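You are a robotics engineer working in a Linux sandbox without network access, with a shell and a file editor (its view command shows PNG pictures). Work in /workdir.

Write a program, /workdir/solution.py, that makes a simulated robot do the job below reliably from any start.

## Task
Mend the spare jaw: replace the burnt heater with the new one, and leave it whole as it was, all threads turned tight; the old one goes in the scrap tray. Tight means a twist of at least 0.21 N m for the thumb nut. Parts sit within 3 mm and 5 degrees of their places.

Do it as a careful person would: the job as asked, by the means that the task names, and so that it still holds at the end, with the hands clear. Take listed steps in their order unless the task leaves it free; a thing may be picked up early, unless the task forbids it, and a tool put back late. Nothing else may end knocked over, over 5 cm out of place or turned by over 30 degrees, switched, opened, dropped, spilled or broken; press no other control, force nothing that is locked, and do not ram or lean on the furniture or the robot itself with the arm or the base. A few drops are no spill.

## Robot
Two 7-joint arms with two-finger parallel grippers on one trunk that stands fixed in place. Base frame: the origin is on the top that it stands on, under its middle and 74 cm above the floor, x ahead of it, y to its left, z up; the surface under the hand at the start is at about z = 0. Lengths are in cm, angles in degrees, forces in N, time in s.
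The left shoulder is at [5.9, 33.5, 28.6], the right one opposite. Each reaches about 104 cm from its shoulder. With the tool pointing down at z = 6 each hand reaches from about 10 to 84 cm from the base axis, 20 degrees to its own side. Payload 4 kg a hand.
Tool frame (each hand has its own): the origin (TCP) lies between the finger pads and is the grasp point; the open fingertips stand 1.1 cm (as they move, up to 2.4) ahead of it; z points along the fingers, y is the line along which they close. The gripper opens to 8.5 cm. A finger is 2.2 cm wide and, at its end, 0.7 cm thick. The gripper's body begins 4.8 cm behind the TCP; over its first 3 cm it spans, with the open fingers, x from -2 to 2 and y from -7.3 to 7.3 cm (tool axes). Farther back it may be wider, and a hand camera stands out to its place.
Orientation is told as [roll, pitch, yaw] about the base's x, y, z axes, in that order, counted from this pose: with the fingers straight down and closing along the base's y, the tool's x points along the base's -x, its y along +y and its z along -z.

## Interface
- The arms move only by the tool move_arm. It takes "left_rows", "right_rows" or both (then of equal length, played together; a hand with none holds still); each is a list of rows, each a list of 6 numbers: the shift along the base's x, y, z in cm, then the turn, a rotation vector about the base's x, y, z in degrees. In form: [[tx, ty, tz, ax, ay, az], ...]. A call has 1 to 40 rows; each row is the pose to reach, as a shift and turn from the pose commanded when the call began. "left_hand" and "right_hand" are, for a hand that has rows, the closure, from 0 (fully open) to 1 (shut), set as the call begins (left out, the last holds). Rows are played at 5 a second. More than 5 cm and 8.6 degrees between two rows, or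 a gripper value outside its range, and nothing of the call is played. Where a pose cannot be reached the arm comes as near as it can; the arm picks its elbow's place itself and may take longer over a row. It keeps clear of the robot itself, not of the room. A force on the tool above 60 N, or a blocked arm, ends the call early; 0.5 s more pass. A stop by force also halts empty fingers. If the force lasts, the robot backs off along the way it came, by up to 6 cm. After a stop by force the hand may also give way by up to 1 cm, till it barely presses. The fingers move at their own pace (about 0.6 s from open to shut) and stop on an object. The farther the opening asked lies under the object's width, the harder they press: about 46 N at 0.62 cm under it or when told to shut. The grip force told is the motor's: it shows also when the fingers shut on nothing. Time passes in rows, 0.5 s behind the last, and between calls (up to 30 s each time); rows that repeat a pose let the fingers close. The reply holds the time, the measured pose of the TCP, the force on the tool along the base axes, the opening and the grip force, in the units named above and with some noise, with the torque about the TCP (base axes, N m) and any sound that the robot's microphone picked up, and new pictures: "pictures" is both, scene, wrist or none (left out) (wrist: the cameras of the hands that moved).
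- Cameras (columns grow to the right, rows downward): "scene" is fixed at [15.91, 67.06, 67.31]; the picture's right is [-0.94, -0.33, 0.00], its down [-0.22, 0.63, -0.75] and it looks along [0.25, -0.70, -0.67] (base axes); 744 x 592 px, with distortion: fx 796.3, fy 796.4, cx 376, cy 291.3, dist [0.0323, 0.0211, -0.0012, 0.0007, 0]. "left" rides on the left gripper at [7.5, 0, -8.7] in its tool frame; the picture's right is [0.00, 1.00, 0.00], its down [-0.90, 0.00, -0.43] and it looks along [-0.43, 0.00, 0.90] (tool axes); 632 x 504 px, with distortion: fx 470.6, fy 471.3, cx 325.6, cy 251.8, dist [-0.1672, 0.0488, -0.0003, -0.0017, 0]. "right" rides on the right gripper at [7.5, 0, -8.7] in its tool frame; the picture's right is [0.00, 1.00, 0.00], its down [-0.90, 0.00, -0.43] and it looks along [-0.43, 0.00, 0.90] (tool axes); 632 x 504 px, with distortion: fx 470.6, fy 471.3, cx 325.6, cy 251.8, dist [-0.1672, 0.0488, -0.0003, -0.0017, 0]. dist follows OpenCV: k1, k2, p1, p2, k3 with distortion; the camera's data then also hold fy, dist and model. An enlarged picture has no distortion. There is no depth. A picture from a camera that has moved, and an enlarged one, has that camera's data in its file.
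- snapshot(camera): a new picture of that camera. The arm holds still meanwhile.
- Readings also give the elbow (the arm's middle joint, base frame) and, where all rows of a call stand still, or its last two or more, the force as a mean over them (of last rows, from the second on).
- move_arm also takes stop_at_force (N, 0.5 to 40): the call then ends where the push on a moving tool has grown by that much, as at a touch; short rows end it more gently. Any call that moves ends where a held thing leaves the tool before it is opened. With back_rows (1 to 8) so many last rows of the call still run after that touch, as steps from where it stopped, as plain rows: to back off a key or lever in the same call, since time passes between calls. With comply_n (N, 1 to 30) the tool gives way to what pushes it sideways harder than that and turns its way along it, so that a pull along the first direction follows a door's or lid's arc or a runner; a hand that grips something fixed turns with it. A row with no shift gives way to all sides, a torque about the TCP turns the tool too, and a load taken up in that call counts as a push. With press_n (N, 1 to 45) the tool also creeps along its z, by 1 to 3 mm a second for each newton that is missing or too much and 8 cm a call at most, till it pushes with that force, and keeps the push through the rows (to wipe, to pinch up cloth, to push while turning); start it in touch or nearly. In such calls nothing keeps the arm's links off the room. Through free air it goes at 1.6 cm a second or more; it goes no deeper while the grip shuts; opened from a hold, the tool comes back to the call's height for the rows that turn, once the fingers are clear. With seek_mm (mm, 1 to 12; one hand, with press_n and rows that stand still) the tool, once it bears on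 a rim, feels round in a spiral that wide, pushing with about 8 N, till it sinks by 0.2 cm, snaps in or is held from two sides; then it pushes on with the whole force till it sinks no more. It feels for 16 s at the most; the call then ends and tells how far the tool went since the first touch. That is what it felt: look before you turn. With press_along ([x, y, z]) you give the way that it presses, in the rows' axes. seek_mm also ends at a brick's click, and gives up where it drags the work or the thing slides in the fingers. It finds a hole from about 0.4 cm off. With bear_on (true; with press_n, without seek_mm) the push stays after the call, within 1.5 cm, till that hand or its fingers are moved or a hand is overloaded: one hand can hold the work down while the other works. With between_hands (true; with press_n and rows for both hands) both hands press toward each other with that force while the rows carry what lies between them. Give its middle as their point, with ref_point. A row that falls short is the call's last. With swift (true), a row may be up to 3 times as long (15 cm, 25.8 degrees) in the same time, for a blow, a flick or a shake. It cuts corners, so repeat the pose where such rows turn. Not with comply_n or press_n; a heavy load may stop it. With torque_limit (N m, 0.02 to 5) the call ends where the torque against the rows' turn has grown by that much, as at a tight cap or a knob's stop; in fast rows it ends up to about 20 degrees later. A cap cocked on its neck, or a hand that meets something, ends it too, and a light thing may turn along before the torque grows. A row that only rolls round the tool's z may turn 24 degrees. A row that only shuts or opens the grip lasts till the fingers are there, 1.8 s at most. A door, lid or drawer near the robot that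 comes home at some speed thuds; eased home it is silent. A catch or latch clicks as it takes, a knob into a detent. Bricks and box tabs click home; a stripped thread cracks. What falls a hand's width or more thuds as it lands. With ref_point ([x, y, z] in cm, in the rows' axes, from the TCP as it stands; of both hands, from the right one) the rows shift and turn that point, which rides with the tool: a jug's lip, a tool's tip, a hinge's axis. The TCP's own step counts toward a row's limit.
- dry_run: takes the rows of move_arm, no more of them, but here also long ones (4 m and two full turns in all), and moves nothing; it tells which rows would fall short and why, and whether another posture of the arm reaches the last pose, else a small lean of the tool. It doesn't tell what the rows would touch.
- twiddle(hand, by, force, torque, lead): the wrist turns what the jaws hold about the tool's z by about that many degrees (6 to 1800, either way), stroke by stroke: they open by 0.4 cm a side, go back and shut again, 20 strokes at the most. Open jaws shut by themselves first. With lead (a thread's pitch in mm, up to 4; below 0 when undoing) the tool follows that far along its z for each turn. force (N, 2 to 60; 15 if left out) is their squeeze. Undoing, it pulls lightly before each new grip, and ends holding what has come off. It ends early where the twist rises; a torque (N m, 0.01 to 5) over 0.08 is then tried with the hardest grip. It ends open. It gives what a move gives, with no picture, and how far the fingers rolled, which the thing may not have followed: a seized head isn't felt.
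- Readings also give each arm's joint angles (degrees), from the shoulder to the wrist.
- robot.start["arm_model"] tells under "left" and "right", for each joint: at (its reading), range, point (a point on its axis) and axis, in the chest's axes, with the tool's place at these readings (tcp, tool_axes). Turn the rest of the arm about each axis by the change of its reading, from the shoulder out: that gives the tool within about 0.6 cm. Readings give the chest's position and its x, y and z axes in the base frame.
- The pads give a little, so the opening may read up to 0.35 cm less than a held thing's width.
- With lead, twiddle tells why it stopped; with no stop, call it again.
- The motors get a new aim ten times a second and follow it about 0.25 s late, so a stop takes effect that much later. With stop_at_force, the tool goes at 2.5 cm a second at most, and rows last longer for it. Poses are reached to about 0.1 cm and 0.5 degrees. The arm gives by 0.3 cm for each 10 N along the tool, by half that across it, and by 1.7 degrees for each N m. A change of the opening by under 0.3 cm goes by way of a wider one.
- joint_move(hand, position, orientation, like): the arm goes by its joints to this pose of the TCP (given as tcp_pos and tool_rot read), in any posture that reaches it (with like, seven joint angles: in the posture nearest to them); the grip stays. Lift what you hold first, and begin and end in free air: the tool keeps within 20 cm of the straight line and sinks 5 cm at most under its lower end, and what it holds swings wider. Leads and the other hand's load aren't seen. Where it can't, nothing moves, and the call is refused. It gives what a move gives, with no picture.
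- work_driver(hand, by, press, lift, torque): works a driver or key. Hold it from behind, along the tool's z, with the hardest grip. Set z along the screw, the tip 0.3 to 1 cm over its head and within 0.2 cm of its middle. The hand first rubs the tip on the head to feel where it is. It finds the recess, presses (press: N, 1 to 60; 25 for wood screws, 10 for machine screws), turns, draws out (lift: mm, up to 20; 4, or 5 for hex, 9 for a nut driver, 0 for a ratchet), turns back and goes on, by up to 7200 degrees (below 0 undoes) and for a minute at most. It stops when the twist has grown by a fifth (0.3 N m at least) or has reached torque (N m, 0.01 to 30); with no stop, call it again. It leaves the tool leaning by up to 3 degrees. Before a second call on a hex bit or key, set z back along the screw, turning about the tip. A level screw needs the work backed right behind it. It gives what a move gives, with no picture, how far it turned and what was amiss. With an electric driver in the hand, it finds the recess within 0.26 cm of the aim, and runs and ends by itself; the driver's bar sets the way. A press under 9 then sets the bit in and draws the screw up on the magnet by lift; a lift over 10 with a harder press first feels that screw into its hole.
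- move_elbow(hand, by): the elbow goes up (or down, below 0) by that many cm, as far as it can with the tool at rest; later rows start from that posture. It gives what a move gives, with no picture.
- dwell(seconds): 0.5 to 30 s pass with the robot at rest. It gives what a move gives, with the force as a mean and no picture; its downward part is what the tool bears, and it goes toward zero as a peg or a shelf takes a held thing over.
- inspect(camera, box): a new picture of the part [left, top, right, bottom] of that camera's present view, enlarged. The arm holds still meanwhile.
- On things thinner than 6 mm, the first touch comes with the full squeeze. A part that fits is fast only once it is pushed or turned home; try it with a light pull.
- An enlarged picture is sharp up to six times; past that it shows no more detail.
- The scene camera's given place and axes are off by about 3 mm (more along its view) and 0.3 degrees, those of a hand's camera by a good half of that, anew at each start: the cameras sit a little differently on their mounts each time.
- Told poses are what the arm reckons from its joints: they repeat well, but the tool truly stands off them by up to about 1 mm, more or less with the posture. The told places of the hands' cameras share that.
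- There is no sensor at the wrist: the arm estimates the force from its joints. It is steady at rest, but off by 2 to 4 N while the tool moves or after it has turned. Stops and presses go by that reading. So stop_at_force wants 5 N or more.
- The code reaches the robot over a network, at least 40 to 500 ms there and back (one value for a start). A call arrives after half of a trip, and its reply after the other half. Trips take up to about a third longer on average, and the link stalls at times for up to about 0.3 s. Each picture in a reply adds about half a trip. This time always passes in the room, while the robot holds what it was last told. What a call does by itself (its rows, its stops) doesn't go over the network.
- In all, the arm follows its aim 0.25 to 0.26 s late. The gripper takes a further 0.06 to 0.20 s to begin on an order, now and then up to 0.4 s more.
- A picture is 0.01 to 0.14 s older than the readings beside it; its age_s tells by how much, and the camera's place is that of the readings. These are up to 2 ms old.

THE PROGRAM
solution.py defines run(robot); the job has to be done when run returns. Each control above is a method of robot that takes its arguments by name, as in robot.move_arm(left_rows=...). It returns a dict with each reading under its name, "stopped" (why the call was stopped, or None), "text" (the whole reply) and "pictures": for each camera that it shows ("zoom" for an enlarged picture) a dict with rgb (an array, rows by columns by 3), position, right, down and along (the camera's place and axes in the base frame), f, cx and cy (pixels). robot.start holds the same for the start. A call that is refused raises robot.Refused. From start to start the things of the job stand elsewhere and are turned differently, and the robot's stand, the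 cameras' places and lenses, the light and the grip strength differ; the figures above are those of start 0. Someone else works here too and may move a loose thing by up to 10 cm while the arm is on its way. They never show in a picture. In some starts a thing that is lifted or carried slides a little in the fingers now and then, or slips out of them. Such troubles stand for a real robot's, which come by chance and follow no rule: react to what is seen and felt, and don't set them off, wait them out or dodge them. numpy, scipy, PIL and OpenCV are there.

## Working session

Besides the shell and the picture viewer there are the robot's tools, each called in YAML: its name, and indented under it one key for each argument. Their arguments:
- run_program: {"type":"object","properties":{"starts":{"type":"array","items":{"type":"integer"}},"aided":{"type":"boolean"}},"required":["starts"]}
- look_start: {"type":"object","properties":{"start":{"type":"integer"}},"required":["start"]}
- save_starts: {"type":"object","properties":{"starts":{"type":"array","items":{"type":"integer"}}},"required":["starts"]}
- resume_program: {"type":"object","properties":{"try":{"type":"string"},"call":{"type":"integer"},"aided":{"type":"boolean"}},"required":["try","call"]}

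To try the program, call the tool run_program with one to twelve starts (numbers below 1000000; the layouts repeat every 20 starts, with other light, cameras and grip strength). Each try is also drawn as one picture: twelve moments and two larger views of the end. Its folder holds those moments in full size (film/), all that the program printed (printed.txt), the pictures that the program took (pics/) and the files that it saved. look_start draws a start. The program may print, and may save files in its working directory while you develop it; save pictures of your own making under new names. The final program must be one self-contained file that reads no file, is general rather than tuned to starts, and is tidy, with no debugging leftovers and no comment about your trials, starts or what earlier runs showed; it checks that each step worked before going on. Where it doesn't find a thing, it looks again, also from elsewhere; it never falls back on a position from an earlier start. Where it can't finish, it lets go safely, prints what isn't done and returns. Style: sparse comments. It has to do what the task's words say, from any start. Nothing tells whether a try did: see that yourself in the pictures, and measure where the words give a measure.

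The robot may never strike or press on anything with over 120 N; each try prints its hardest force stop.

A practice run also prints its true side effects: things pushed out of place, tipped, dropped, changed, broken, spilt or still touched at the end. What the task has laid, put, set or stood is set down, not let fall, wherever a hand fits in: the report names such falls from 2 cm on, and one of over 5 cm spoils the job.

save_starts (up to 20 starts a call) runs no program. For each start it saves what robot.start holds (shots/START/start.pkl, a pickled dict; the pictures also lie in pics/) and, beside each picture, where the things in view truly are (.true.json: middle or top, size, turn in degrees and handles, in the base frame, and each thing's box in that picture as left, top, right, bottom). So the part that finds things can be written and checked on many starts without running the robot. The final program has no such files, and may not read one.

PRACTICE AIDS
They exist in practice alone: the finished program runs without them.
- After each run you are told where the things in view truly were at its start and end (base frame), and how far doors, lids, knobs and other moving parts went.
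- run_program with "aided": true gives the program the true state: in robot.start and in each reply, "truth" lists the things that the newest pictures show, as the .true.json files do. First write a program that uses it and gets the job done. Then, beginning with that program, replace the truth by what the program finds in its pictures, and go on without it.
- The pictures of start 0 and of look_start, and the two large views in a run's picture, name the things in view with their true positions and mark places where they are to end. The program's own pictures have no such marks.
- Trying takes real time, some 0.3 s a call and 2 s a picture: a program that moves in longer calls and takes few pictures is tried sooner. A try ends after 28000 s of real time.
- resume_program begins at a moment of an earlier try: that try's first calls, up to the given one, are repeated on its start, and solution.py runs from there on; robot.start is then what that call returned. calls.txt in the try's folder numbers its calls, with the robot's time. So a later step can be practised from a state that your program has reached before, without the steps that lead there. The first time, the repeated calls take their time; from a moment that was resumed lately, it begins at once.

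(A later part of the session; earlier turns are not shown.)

View /workdir/pics/m1.png

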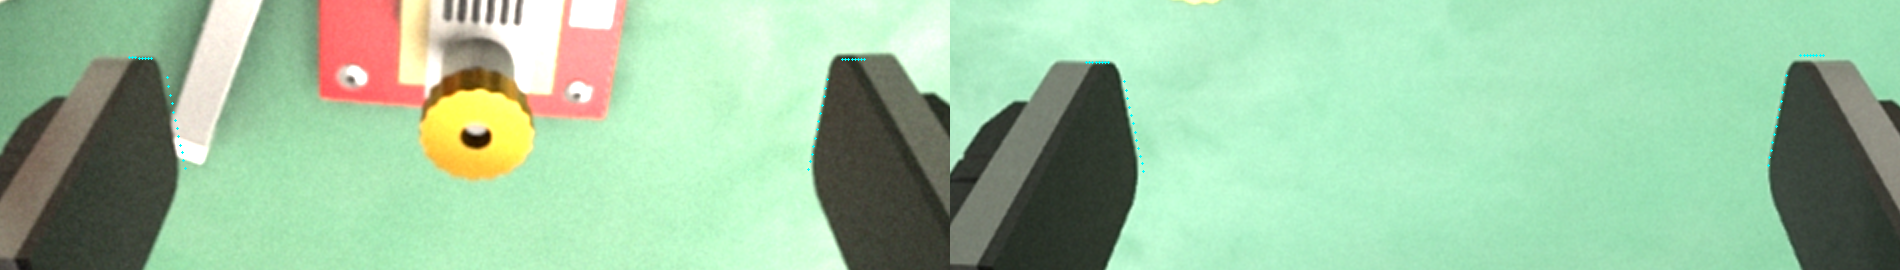

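View /workdir/pics/m2.png

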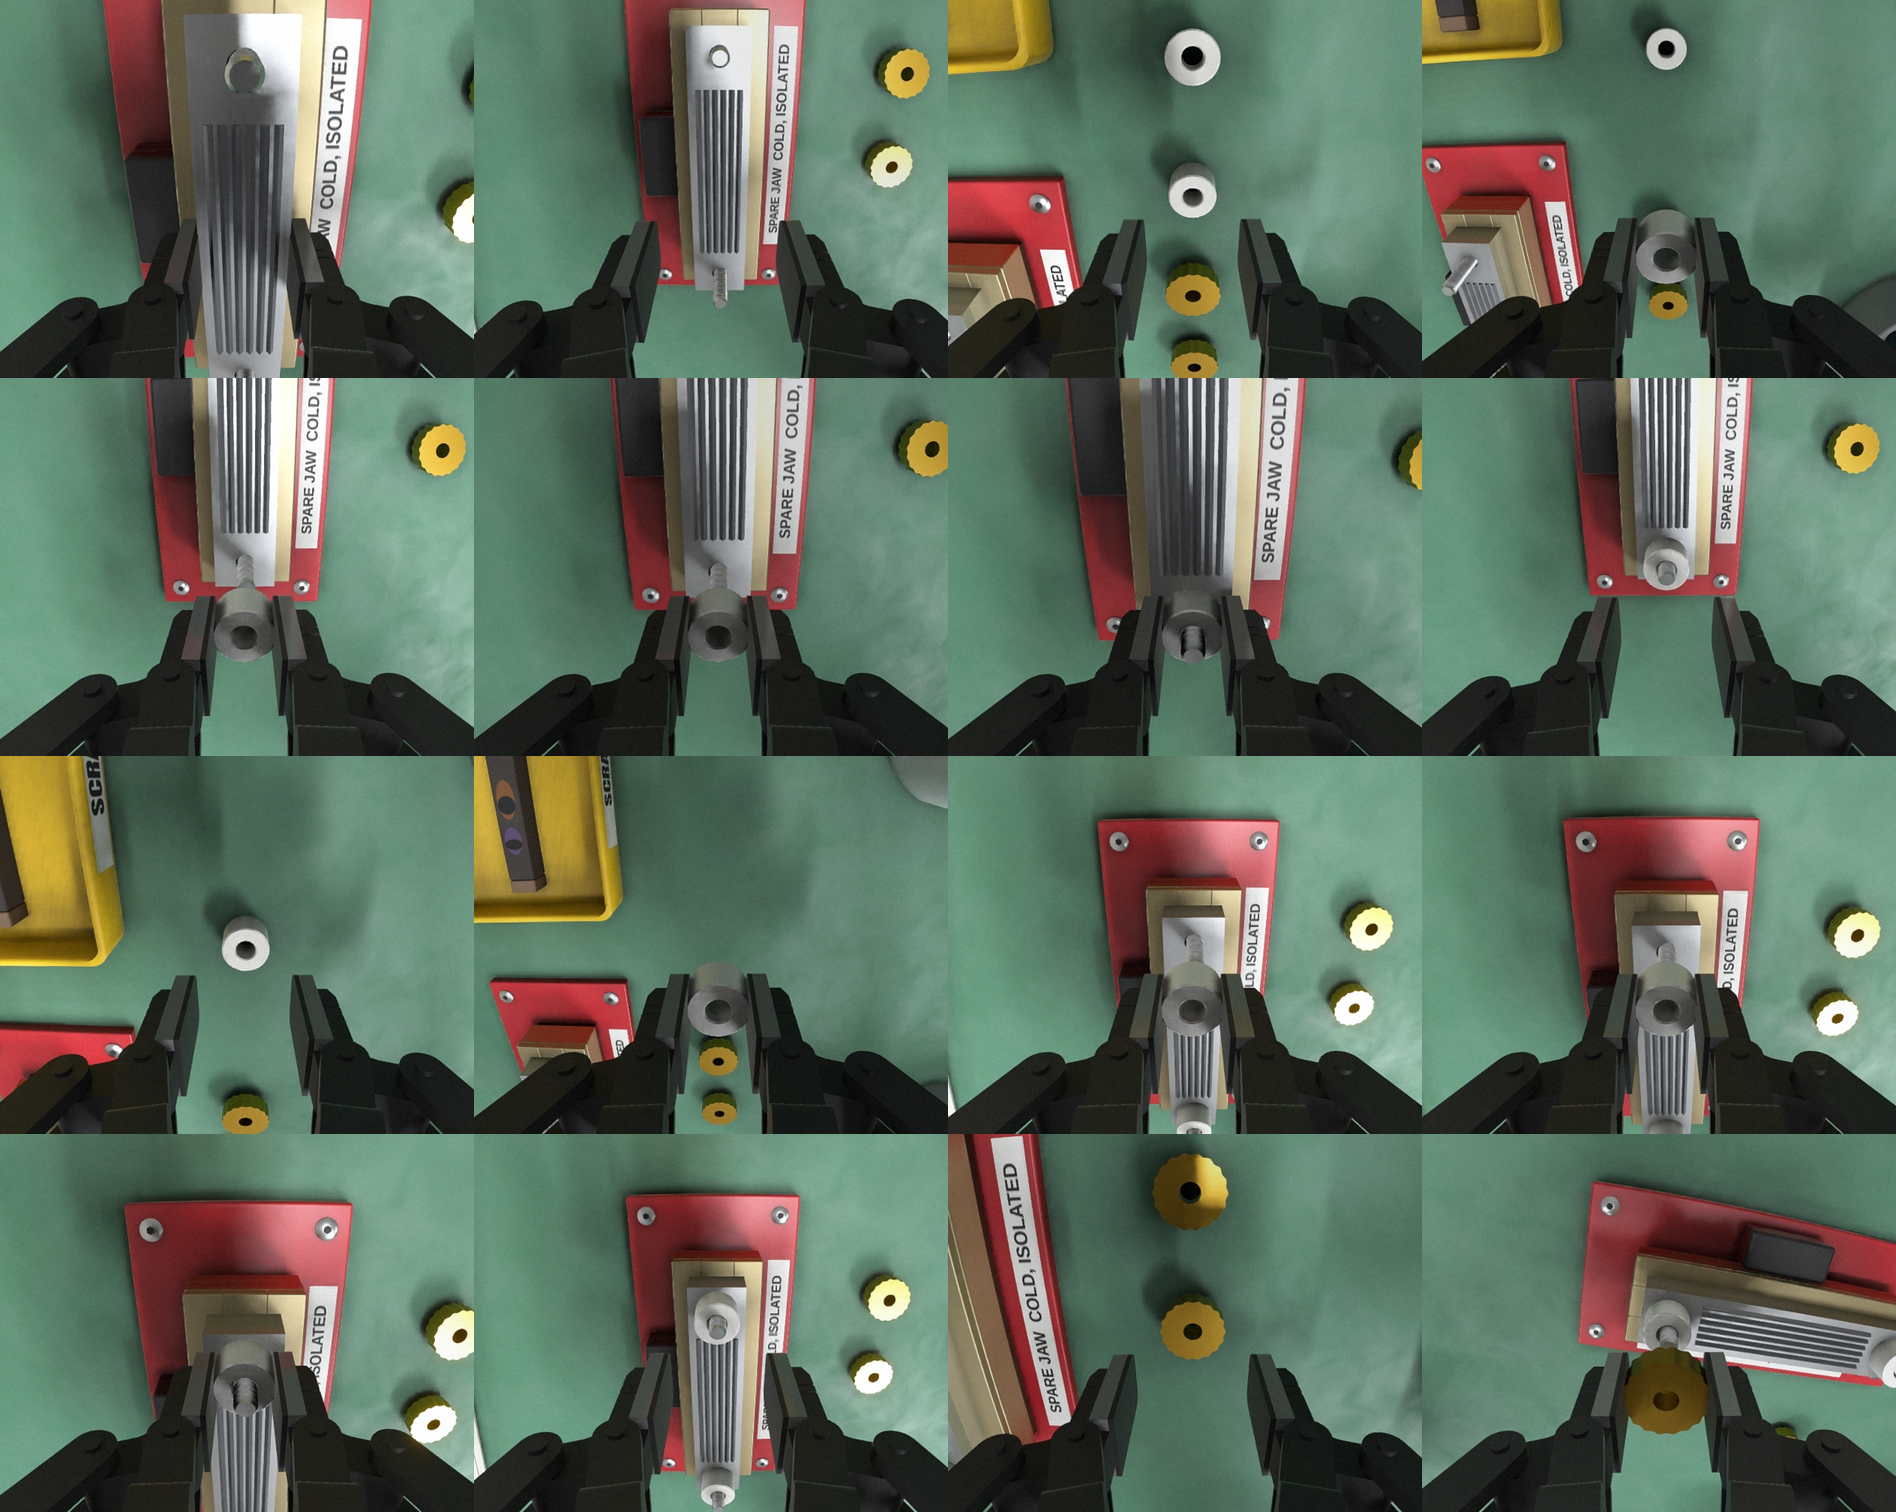

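```bash
cd /workdir && ls -la . src dev runs | head -80
```

```text
.:
total 48
drwxr-xr-x  8 agent agent 4096 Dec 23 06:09 .
drwxr-xr-x 22 root  root  4096 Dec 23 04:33 ..
drwxr-xr-x  2 agent agent 4096 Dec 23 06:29 dev
drwxr-xr-x  2 agent agent 4096 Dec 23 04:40 pics
drwxr-xr-x 42 agent agent 4096 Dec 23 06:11 runs
drwxr-xr-x 22 agent agent 4096 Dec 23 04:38 shots
-rw-r--r--  1 agent agent 8683 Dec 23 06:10 solution.py
drwxr-xr-x  2 agent agent 4096 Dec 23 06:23 src
drwxr-xr-x  3 agent agent 4096 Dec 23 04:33 start0

dev:
total 64
drwxr-xr-x 2 agent agent 4096 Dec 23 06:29 .
drwxr-xr-x 8 agent agent 4096 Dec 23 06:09 ..
-rw-r--r-- 1 agent agent 3102 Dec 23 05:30 base.py
-rw-r--r-- 1 agent agent 2182 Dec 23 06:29 data8.py
-rw-r--r-- 1 agent agent  817 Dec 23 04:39 e1.py
-rw-r--r-- 1 agent agent  828 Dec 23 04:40 e2.py
-rw-r--r-- 1 agent agent  618 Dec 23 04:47 e3.py
-rw-r--r-- 1 agent agent  682 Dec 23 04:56 e4.py
-rw-r--r-- 1 agent agent 2050 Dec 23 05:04 e5.py
-rw-r--r-- 1 agent agent 6138 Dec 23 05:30 e6.py
-rw-r--r-- 1 agent agent 1067 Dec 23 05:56 e7.py
-rw-r--r-- 1 agent agent 2883 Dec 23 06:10 e8.py
-rw-r--r-- 1 agent agent 1102 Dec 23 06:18 lib.py
-rw-r--r-- 1 agent agent  448 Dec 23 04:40 mont.py
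-rw-r--r-- 1 agent agent  151 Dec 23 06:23 pre.py

runs:
total 168
drwxr-xr-x 42 agent agent 4096 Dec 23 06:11 .
drwxr-xr-x  8 agent agent 4096 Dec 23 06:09 ..
drwxr-xr-x  4 agent agent 4096 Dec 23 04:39 002_start0
drwxr-xr-x  4 agent agent 4096 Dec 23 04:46 003_start0
drwxr-xr-x  4 agent agent 4096 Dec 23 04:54 004_start0
drwxr-xr-x  4 agent agent 4096 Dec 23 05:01 005_start0
drwxr-xr-x  4 agent agent 4096 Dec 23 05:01 005_start19
drwxr-xr-x  4 agent agent 4096 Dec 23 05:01 005_start2
drwxr-xr-x  4 agent agent 4096 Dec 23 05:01 005_start8
drwxr-xr-x  4 agent agent 4096 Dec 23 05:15 006_start0
drwxr-xr-x  4 agent agent 4096 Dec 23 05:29 007_start0
drwxr-xr-x  4 agent agent 4096 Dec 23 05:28 007_start2
drwxr-xr-x  4 agent agent 4096 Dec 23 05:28 007_start22
drwxr-xr-x  4 agent agent 4096 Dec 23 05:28 007_start23
drwxr-xr-x  4 agent agent 4096 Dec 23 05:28 007_start3
drwxr-xr-x  4 agent agent 4096 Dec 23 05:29 007_start8
drwxr-xr-x  4 agent agent 4096 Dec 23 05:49 008_start0
drwxr-xr-x  4 agent agent 4096 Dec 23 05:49 008_start20
drwxr-xr-x  4 agent agent 4096 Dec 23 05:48 008_start40
drwxr-xr-x  4 agent agent 4096 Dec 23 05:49 008_start42
drwxr-xr-x  4 agent agent 4096 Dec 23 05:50 008_start43
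drwxr-xr-x  4 agent agent 4096 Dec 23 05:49 008_start48
drwxr-xr-x  4 agent agent 4096 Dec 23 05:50 008_start60
drwxr-xr-x  4 agent agent 4096 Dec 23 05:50 008_start62
drwxr-xr-x  4 agent agent 4096 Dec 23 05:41 008_start63
drwxr-xr-x  4 agent agent 4096 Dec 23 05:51 008_start68
drwxr-xr-x  4 agent agent 4096 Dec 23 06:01 009_start100
drwxr-xr-x  4 agent agent 4096 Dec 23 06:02 009_start102
drwxr-xr-x  4 agent agent 4096 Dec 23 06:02 009_start108
drwxr-xr-x  4 agent agent 4096 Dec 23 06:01 009_start116
drwxr-xr-x  4 agent agent 4096 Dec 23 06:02 009_start119
drwxr-xr-x  4 agent agent 4096 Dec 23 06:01 009_start120
drwxr-xr-x  4 agent agent 4096 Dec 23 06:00 009_start122
drwxr-xr-x  4 agent agent 4096 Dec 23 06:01 009_start128
drwxr-xr-x  4 agent agent 4096 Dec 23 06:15 010_start204
drwxr-xr-x  4 agent agent 4096 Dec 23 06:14 010_start205
drwxr-xr-x  4 agent agent 4096 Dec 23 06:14 010_start206
drwxr-xr-x  4 agent agent 4096 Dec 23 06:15 010_start210
drwxr-xr-x  4 agent agent 4096 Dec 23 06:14 010_start211
drwxr-xr-x  4 agent agent 4096 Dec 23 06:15 010_start213
drwxr-xr-x  4 agent agent 4096 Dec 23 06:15 010_start214
drwxr-xr-x  4 agent agent 4096 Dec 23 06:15 010_start215

src:
total 40
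drwxr-xr-x 2 agent agent 4096 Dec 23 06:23 .
drwxr-xr-x 8 agent agent 4096 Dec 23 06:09 ..
```

```bash
cd /workdir && for f in head kin view edges things find; do echo "=== $f"; cat src/$f.py; done
```

```text
=== head
"""Replace the burnt heater of the spare sealing jaw.

Lengths are in cm and angles in degrees, in the robot's base frame.
"""
from copy import copy
from dataclasses import dataclass

import cv2
import numpy as np
from scipy import ndimage
from scipy.optimize import least_squares
from scipy.spatial.transform import Rotation

UP = np.array([0.0, 0.0, 1.0])
DOWN = np.diag([-1.0, 1.0, -1.0])


def turn(vector):
    return Rotation.from_rotvec(vector, degrees=True).as_matrix()


def turn_z(angle):
    return turn(UP * angle)


def turn_between(a, b):
    return Rotation.from_matrix(b @ np.swapaxes(a, -1, -2)).as_rotvec(degrees=True)


def tool_axes(yaw, pitch=0.0):
    return turn_z(yaw) @ turn([0, pitch, 0]) @ DOWN


def wrap(angle, period=360.0):
    return (angle + period / 2) % period - period / 2


def ramp(values, low, high):
    return np.clip((values - low) / (high - low), 0, 1)


=== kin
class Chain:
    """The joints of one arm. All methods work on batches of postures."""

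    def __init__(self, model, start):
        chest, origin = np.array(start["chest axes"]), np.array(start["chest position"])
        self.zero = np.array(model["at"])
        self.limits = np.array(model["range"])
        self.axes = np.array(model["axis"]) @ chest
        self.axes /= np.linalg.norm(self.axes, axis=1, keepdims=True)
        self.points = np.array(model["point"] + [model["tcp"]]) @ chest + origin
        self.tool = Rotation.from_matrix((np.array(model["tool_axes"]) @ chest).T).as_matrix()
        self.skew = np.cross(np.eye(3), self.axes[:, None])

    def frames(self, q):
        angles = np.radians(q - self.zero)[:, :, None, None]
        turns = np.eye(3) + np.sin(angles) * self.skew + (1 - np.cos(angles)) * (self.skew @ self.skew)
        rot = np.tile(np.eye(3), (len(q), 1, 1))
        points, axes = [np.tile(self.points[0], (len(q), 1))], []
        for i in range(7):
            axes.append(rot @ self.axes[i])
            rot = rot @ turns[:, i]
            points.append(points[-1] + rot @ (self.points[i + 1] - self.points[i]))
        return np.stack(points, 1), np.stack(axes, 1), rot @ self.tool

    def step(self, q, pos, rot, free=np.ones(7)):
        """One least-motion step towards a pose; also gives how far off the pose was."""
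        points, axes, now = self.frames(q)
        lever = np.cross(axes, points[:, 7:] - points[:, :7]) / 30
        jac = np.concatenate([lever, axes], 2) * free[:, None]
        error = np.hstack([(pos - points[:, 7]) / 30, np.radians(turn_between(now, rot))])
        gram = np.swapaxes(jac, 1, 2) @ jac + 1e-4 * np.eye(6)
        move = np.degrees(jac @ np.linalg.solve(gram, error[..., None]))[..., 0]
        move /= np.maximum(1, np.abs(move).max(1, keepdims=True) / 25)
        return q + move, 30 * np.linalg.norm(error, axis=1)
=== view
class View:
    """A picture with its camera. `mount` corrects the camera's told place and axes."""

    def __init__(self, picture, mount=None, opening=None):
        self.rgb = np.asarray(picture["rgb"], np.float32)[..., :3]
        self.smooth = cv2.GaussianBlur(self.rgb, (0, 0), 0.8)
        self.opening = opening
        self.size = np.array(self.rgb.shape[1::-1])
        self.told_position = np.array(picture["position"], float)
        told = np.array([picture["right"], picture["down"], picture["along"]])
        self.told_axes = Rotation.from_matrix(told).as_matrix()
        self.focal = np.array([picture["f"], picture.get("fy", picture["f"])])
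        self.centre = np.array([picture["cx"], picture["cy"]])
        self.dist = picture.get("dist", np.zeros(5))
        self.set_mount(np.zeros(6) if mount is None else mount)
        self.sort_colours()

    def sort_colours(self):
        """Rate each pixel, from 0 to 1, as green table top, as red, as yellow and as lit."""
        red, green, blue = np.log(self.smooth + 6).transpose(2, 0, 1)
        tint = np.stack([green - red, green - blue, green])
        greenish = (tint[0] > 0.15) & (tint[1] > 0) & (tint[1] < 0.4)
        usual = np.median(tint[:, greenish], 1) if greenish.mean() > 0.02 else np.array([0.32, 0.2, 4.7])
        over_red, over_blue, light = tint - usual[:, None, None].astype(np.float32)
        self.lit = ramp(light, -1.1, -0.8)
        self.table = ramp(over_red, -0.22, -0.14) * ramp(-np.abs(over_blue), -0.3, -0.2)
        self.red = ramp(-over_red, 0.6, 0.75) * ramp(-over_blue, -0.1, 0.05)
        self.yellow = ramp(over_blue, 0.4, 0.6) * ramp(-over_red, 0.3, 0.4)

    def set_mount(self, mount):
        self.position = self.told_position + mount[:3] @ self.told_axes
        self.axes = turn(mount[3:]) @ self.told_axes

    def project(self, points):
        local = (points - self.position) @ self.axes.T
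        depth = np.maximum(local[..., 2], 1e-3)
        x, y = local[..., 0] / depth, local[..., 1] / depth
        k1, k2, p1, p2, k3 = self.dist
        r2 = np.minimum(x * x + y * y, 2.0)
        gain = 1 + r2 * (k1 + r2 * (k2 + r2 * k3))
        u = x * gain + 2 * p1 * x * y + p2 * (r2 + 2 * x * x)
        v = y * gain + 2 * p2 * x * y + p1 * (r2 + 2 * y * y)
        return np.clip(np.stack([u, v], -1) * self.focal + self.centre, -1e4, 1e4)

    def sample(self, image, pixels, outside=0.0):
        """Values of an image at a 2-D array of pixels."""
        return cv2.remap(image, pixels.astype(np.float32), None, cv2.INTER_LINEAR,
                         borderMode=cv2.BORDER_CONSTANT, borderValue=(outside,) * 3)

    def sees(self, points):
        """Which points lie in the picture and not behind the fingers."""
        pixels = self.project(points)
        inside = ((pixels > 4) & (pixels < self.size - 5)).all(-1)
        if self.opening is None:
            return inside
        side, low = np.moveaxis((pixels - self.centre) / self.focal, -1, 0)
        beyond = np.abs(side) - 0.039 * self.opening
        return inside & ~((beyond > -0.01) & (low > 0.07) & (beyond < 0.12 + 1.2 * (low - 0.07)))


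=== edges
@dataclass
class Edges:
    """Points on a thing's edges in its own frame, with outward normals.

    `sign` tells whether the picture gets redder (1) or less red (-1) outwards; 0 is any change.
    """
    points: np.ndarray
    normals: np.ndarray
    sign: np.ndarray

    def __add__(self, other):
        return Edges(*(np.concatenate([a, b]) for a, b in zip(vars(self).values(), vars(other).values())))

    def only(self, keep):
        return Edges(self.points[keep], self.normals[keep], self.sign[keep])


def rectangle(half_x, half_y, z, centre=(0, 0), sign=0, step=0.2):
    points, normals = [], []
    for across, half in enumerate((half_x, half_y)):
        reach = (half_y, half_x)[across] - 0.2
        along = np.linspace(-reach, reach, int(max(8, 2 * reach / step)))[:, None] * np.eye(3)[1 - across]
        for normal in (np.eye(3)[across], -np.eye(3)[across]):
            points.append(along + normal * half + [*centre, z])
            normals.append(along * 0 + normal)
    return Edges(np.vstack(points), np.vstack(normals), np.full(sum(map(len, points)), sign))


def circle(radius, z, centre=(0, 0), count=48):
    angles = np.linspace(0, 2 * np.pi, count, endpoint=False)
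    normals = np.stack([np.cos(angles), np.sin(angles), 0 * angles], 1)
    return Edges(normals * radius + [*centre, z], normals, np.zeros(count, int))


def hidden(points, eye, boxes):
    """Which points have one of the boxes (low corner, high corner) between them and the eye."""
    ray = eye - points
    ray = np.where(np.abs(ray) < 1e-9, 1e-9, ray)
    result = np.zeros(len(points), bool)
    for box in boxes:
        a, b = (np.array(box)[:, None] - points) / ray
        enter, leave = np.minimum(a, b).max(1), np.maximum(a, b).min(1)
        result |= (enter < leave) & (leave > 0) & (enter < 1)
    return result


def match_edges(view, edges, rot, origin, reach):
    """For each edge point in sight, the nearby pixel on a picture edge that runs the same way."""
    points = edges.points @ rot.T + origin
    pixels = view.project(points)
    along = view.project(points + 0.01 * np.cross(UP, edges.normals) @ rot.T) - pixels
    normals = along[:, ::-1] * [-1, 1] / (np.linalg.norm(along, axis=1, keepdims=True) + 1e-9)
    outward = view.project(points + 0.01 * edges.normals @ rot.T) - pixels
    normals *= np.sign((normals * outward).sum(1, keepdims=True))
    steps = np.arange(-reach - 1, reach + 1.1, 0.5)
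    profile = view.sample(view.smooth, pixels[:, None] + normals[:, None] * steps[:, None])
    slope = profile[:, 2:] - profile[:, :-2]
    signed = edges.sign[:, None] * (slope[..., 0] - slope[..., 1])
    strength = np.where(edges.sign[:, None] == 0, np.linalg.norm(slope, axis=2), signed)
    steps = steps[1:-1]
    peaks = (strength[:, 1:-1] >= strength[:, 2:]) & (strength[:, 1:-1] > strength[:, :-2])
    rating = peaks * np.sqrt(np.maximum(strength[:, 1:-1], 0)) * np.exp(-0.5 * (steps[1:-1] / reach) ** 2)
    best, rows = rating.argmax(1) + 1, np.arange(len(points))
    before, peak, after = (strength[rows, best + k] for k in (-1, 0, 1))
    offset = steps[best] + 0.25 * (before - after) / np.minimum(before - 2 * peak + after, -1e-6)
    seen = view.sees(points)
    weight = np.where(rating.max(1) > 0, np.clip((peak - 2) / 6, 0, 1), 0)
    return edges.points[seen], (pixels + normals * offset[:, None])[seen], normals[seen], weight[seen]


def fit_edges(targets, guess, spread, reaches=(6, 3, 2)):
    """Adjust some values till the edges of each target (view, shape, place) meet those of its picture.

    `place(values, view)` gives the shape's pose. Returns the values and the share of edge points that fit.
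    """
    values = guess = np.array(guess, float)

    def misses(values, matches):
        parts = []
        for (view, _, place), (points, pixels, normals, _) in zip(targets, matches):
            rot, origin = place(values, view)
            parts.append(((view.project(points @ rot.T + origin) - pixels) * normals).sum(1))
        return np.concatenate(parts)

    for reach in reaches:
        matches = []
        for view, shape, place in targets:
            rot, origin = place(values, view)
            matches.append(match_edges(view, shape((view.position - origin) @ rot), rot, origin, reach))
        weight = np.concatenate([match[3] for match in matches])
        if len(weight) < 12:
            return values, 0.0

        def cost(values):
            miss = misses(values, matches) * 4 / reach
            return np.r_[weight * np.sign(miss) * np.sqrt(np.log1p(miss ** 2)), (values - guess) / spread]

        values = least_squares(cost, values, x_scale=spread, max_nfev=15).x
    return values, float(np.mean(weight * (np.abs(misses(values, matches)) < 1.0)))


=== things
STUD = 6.2
PLATE = (11.5, 5.24)
TRAY = (8.0, 5.5)
TRAY_FLOOR = 0.5


@dataclass(frozen=True)
class Kind:
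    """A sort of loose part. Its frame has the origin under its middle and x along its length."""
    name: str
    half: tuple
    height: float
    seat: float
    bite: float
    opening: float
    bore: float = 0.0
    dark: bool = False

    @property
    def round(self):
        return self.half[0] == self.half[1]

    def edges(self, eye):
        if self.round:
            return circle(self.half[0], self.height) + circle(self.bore, self.height, count=32)
        edges = rectangle(*self.half, self.height, step=0.3)
        if self.bore:
            return edges + circle(self.bore, self.height, (STUD, 0), 24) + circle(self.bore, self.height, (-STUD, 0), 24)
        ends = edges.only(edges.normals[:, 0] != 0)
        seams = Edges(ends.points - 0.8 * ends.normals, ends.normals, ends.sign)
        facing = (edges.normals[:, 0] != 0) & (((eye - edges.points) * edges.normals).sum(1) > 0.5)
        edges.points[facing, 2] = 0
        return edges + seams


NUT = Kind("thumb nut", (1.47, 1.47), 1.6, seat=7.4, bite=0.2, opening=4.2, bore=0.42)
SLEEVE = Kind("spacer sleeve", (1.05, 1.05), 1.6, seat=5.8, bite=0.45, opening=3.6, bore=0.47)
BAR = Kind("crimp bar", (7.5, 1.5), 1.8, seat=4.0, bite=0.45, opening=4.4, bore=0.47)
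HEATER = Kind("new heater", (4.5, 0.8), 1.6, seat=3.5, bite=0.8, opening=3.0)
BURNT = Kind("burnt heater", (4.5, 0.8), 1.6, seat=3.5, bite=0.8, opening=3.0, dark=True)

JAW_BLOCKS = [((-8.25, -2.45, 0), (8.25, 2.45, 3.9)), ((-2.7, 2.5, 0), (2.7, 4.7, 3.0)),
              ((-7.7, -1.7, 4), (7.7, 1.7, 6.1)),
              ((-STUD - 1.6, -1.6, 5), (-STUD + 1.6, 1.6, 9.1)), ((STUD - 1.6, -1.6, 5), (STUD + 1.6, 1.6, 9.1))]


def jaw_edges(eye):
    """The fixed edges of the jaw: its red plate, the label on it and the brass body."""
    plate = rectangle(*PLATE, 0.74, (0, 0.24), sign=-1)
    plate.points[((eye - plate.points) * plate.normals).sum(1) > 0, 2] = 0
    body = rectangle(8.29, 2.51, 4.0, sign=1)
    body = body.only(((eye - body.points) * body.normals).sum(1) < 0)
    edges = plate + rectangle(7.53, 0.715, 0.79, (0, -3.92), sign=1) + body
    return edges.only(~hidden(edges.points, eye, JAW_BLOCKS))


def fingertip_edges(_):
    """The front and inner edges of the open fingertips, in the tool's frame."""
    run = np.linspace(0, 1, 24)[:, None]
    points, normals = [], []
    for side in (-1, 1):
        points += [([0.86, 4.43, 1.1] + run * [0, 0.45, 0]) * [1, side, 1],
                   ([-0.7, 4.28, 1.1] + run * [1.2, 0, 0]) * [1, side, 1]]
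        normals += [0 * run + [1, 0, 0], 0 * run + [0, -side, 0]]
    return Edges(np.vstack(points), np.vstack(normals), np.zeros(4 * len(run), int))


=== find
def search(view, evidence, z, half, centre, radius, cell, band, is_round=False):
    """Where a level rectangle or disc of high evidence, with low evidence round it, best fits.

    Gives up to four (score, x, y, yaw), the best first; a perfect fit scores 1.
    """
    span = np.arange(-radius - half[0] - band[1], radius + half[0] + band[1], cell)
    x, y = np.meshgrid(span + centre[0], span + centre[1])
    points = np.stack([x, y, np.full_like(x, z)], -1)
    plan = view.sample(evidence, view.project(points)) * view.sees(points)
    count = int((np.hypot(*half) + band[1]) / cell) + 1
    u, v = np.meshgrid(*[np.arange(-count, count + 1) * cell] * 2)
    best, best_yaw = np.full(x.shape, -1.0), np.zeros(x.shape)
    for yaw in [0] if is_round else range(0, 180, 5):
        local = np.stack([u, v], -1) @ turn_z(yaw)[:2, :2]
        depth = np.hypot(u, v) - half[0] if is_round else (np.abs(local) - half).max(-1)
        inside, outside = depth < 0, (depth > band[0]) & (depth < band[1])
        kernel = (inside / inside.sum() - outside / outside.sum()) / 2
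        score = cv2.filter2D(plan.astype(np.float32), -1, kernel, borderType=cv2.BORDER_CONSTANT)
        best_yaw[score > best] = yaw
        best = np.maximum(best, score)
    best[np.hypot(x - centre[0], y - centre[1]) > radius] = -1
    peaks = np.argwhere((best == ndimage.maximum_filter(best, int(3 / cell))) & (best > 0.3))
    return sorted(((best[i, j], x[i, j], y[i, j], best_yaw[i, j]) for i, j in peaks), reverse=True)[:4]


def flat(values, z=0.0):
    return turn_z(values[2]), np.array([values[0], values[1], z])


def fit_jaw(views, guess):
    """The jaw's (x, y, yaw) from a rough guess that may be end for end, and how well it fits."""
    fits = []
    for flip in (0, 180):
        start = snap(views[0], jaw_edges, np.add(guess, [0, 0, flip]), 0.0, 1.0, 4)
        fits.append(fit_edges([(view, jaw_edges, lambda values, _: flat(values)) for view in views], start, np.array([1, 1, 3]), (8, 4, 2)))
    return max(fits, key=lambda fit: fit[1])


def snap(view, shape, guess, z, span, swing):
    """The (x, y, yaw) near a guess at which the shape lies on the most edges."""
    shifts = np.stack(np.meshgrid(*[np.linspace(-span, span, 21)] * 2, [0]), -1).reshape(-1, 1, 3)
    best = (-1.0, guess)
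    for yaw in guess[2] + np.arange(-swing, swing + 0.1):
        rot, origin = flat([*guess[:2], yaw], z)
        edges = shape((view.position - origin) @ rot)
        points = edges.points @ rot.T + origin
        across = view.project(points + 0.01 * edges.normals @ rot.T) - view.project(points)
        across /= np.linalg.norm(across, axis=1, keepdims=True)
        pixels = view.project(points + shifts)
        slope = view.sample(view.smooth, pixels + across) - view.sample(view.smooth, pixels - across)
        strength = np.linalg.norm(slope, axis=2)
        score = (strength / (strength + 20) * view.sees(points + shifts)).mean(1)
        best = max(best, (score.max(), np.r_[guess[:2] + shifts[score.argmax(), 0, :2], yaw]), key=lambda b: b[0])
    return best[1]


def part_candidates(view, kind, centre, radius, z=0.0):
    evidence = (1 - 2 * view.table) * (1 if kind.dark else view.lit)
    cell = 0.1 if kind.round and radius < 20 else 0.2
    return search(view, evidence, z + kind.height, kind.half, centre, radius, cell, (0.3, 1.1), kind.round)


def fit_part(view, kind, guess, z=0.0, span=0.6):
    """A standing part's (x, y, yaw) near a guess, and how well it fits."""
    start = snap(view, kind.edges, np.array(guess, float), z, span, 0 if kind.round else 4)
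    spread = np.array([0.3, 0.3, 0.01 if kind.round else 3])
    values, quality = fit_edges([(view, kind.edges, lambda values, _: flat(values, z))], start, spread, (3, 2, 2))
    rot, origin = flat(values, z)
    in_sight = view.sees(kind.edges(UP * 100).points @ rot.T + origin).mean()
    return values, quality * min(1.0, in_sight / 0.9)


def fit_held(view, kind, rot, origin):
    """How a held part lies off its expected pose: (along, across, up, pitch) in its frame, and the fit."""
    start = snap(view, kind.edges, np.array([*origin[:2], np.degrees(np.arctan2(rot[1, 0], rot[0, 0]))]),
                 origin[2], 0.5, 0)

    def place(values, _):
        return rot @ turn([0, values[3], values[4]]), origin + rot @ values[:3]

    guess = np.r_[(np.r_[start[:2], origin[2]] - origin) @ rot, 0, 0]
    spread = np.array([0.3, 0.1, 0.1, 1.0, 0.01 if kind.round else 0.5])
    return fit_edges([(view, kind.edges, place)], guess, spread, (6, 3, 2))


def calibrate(views, tools, jaw):
    """Fit the jaw's (x, y, yaw) and the camera's mount to views of the jaw taken with open fingers."""

    def placed(pose):
        def place(values, view):
            view.set_mount(values[3:])
            return pose or flat(values)
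        return place

    targets = [(view, jaw_edges, placed(None)) for view in views]
    spread = np.array([1, 1, 3] + [0.2] * 6)
    values, _ = fit_edges(targets, np.r_[jaw, np.zeros(6)], spread, (8, 4, 2))
    for view, tool in zip(views, tools):
        unmasked = copy(view)
        unmasked.opening = None
        targets.append((unmasked, fingertip_edges, placed(tool)))
    values, quality = fit_edges(targets, values, spread, (8, 4, 2, 2))
    return values[:3], values[3:], quality
```

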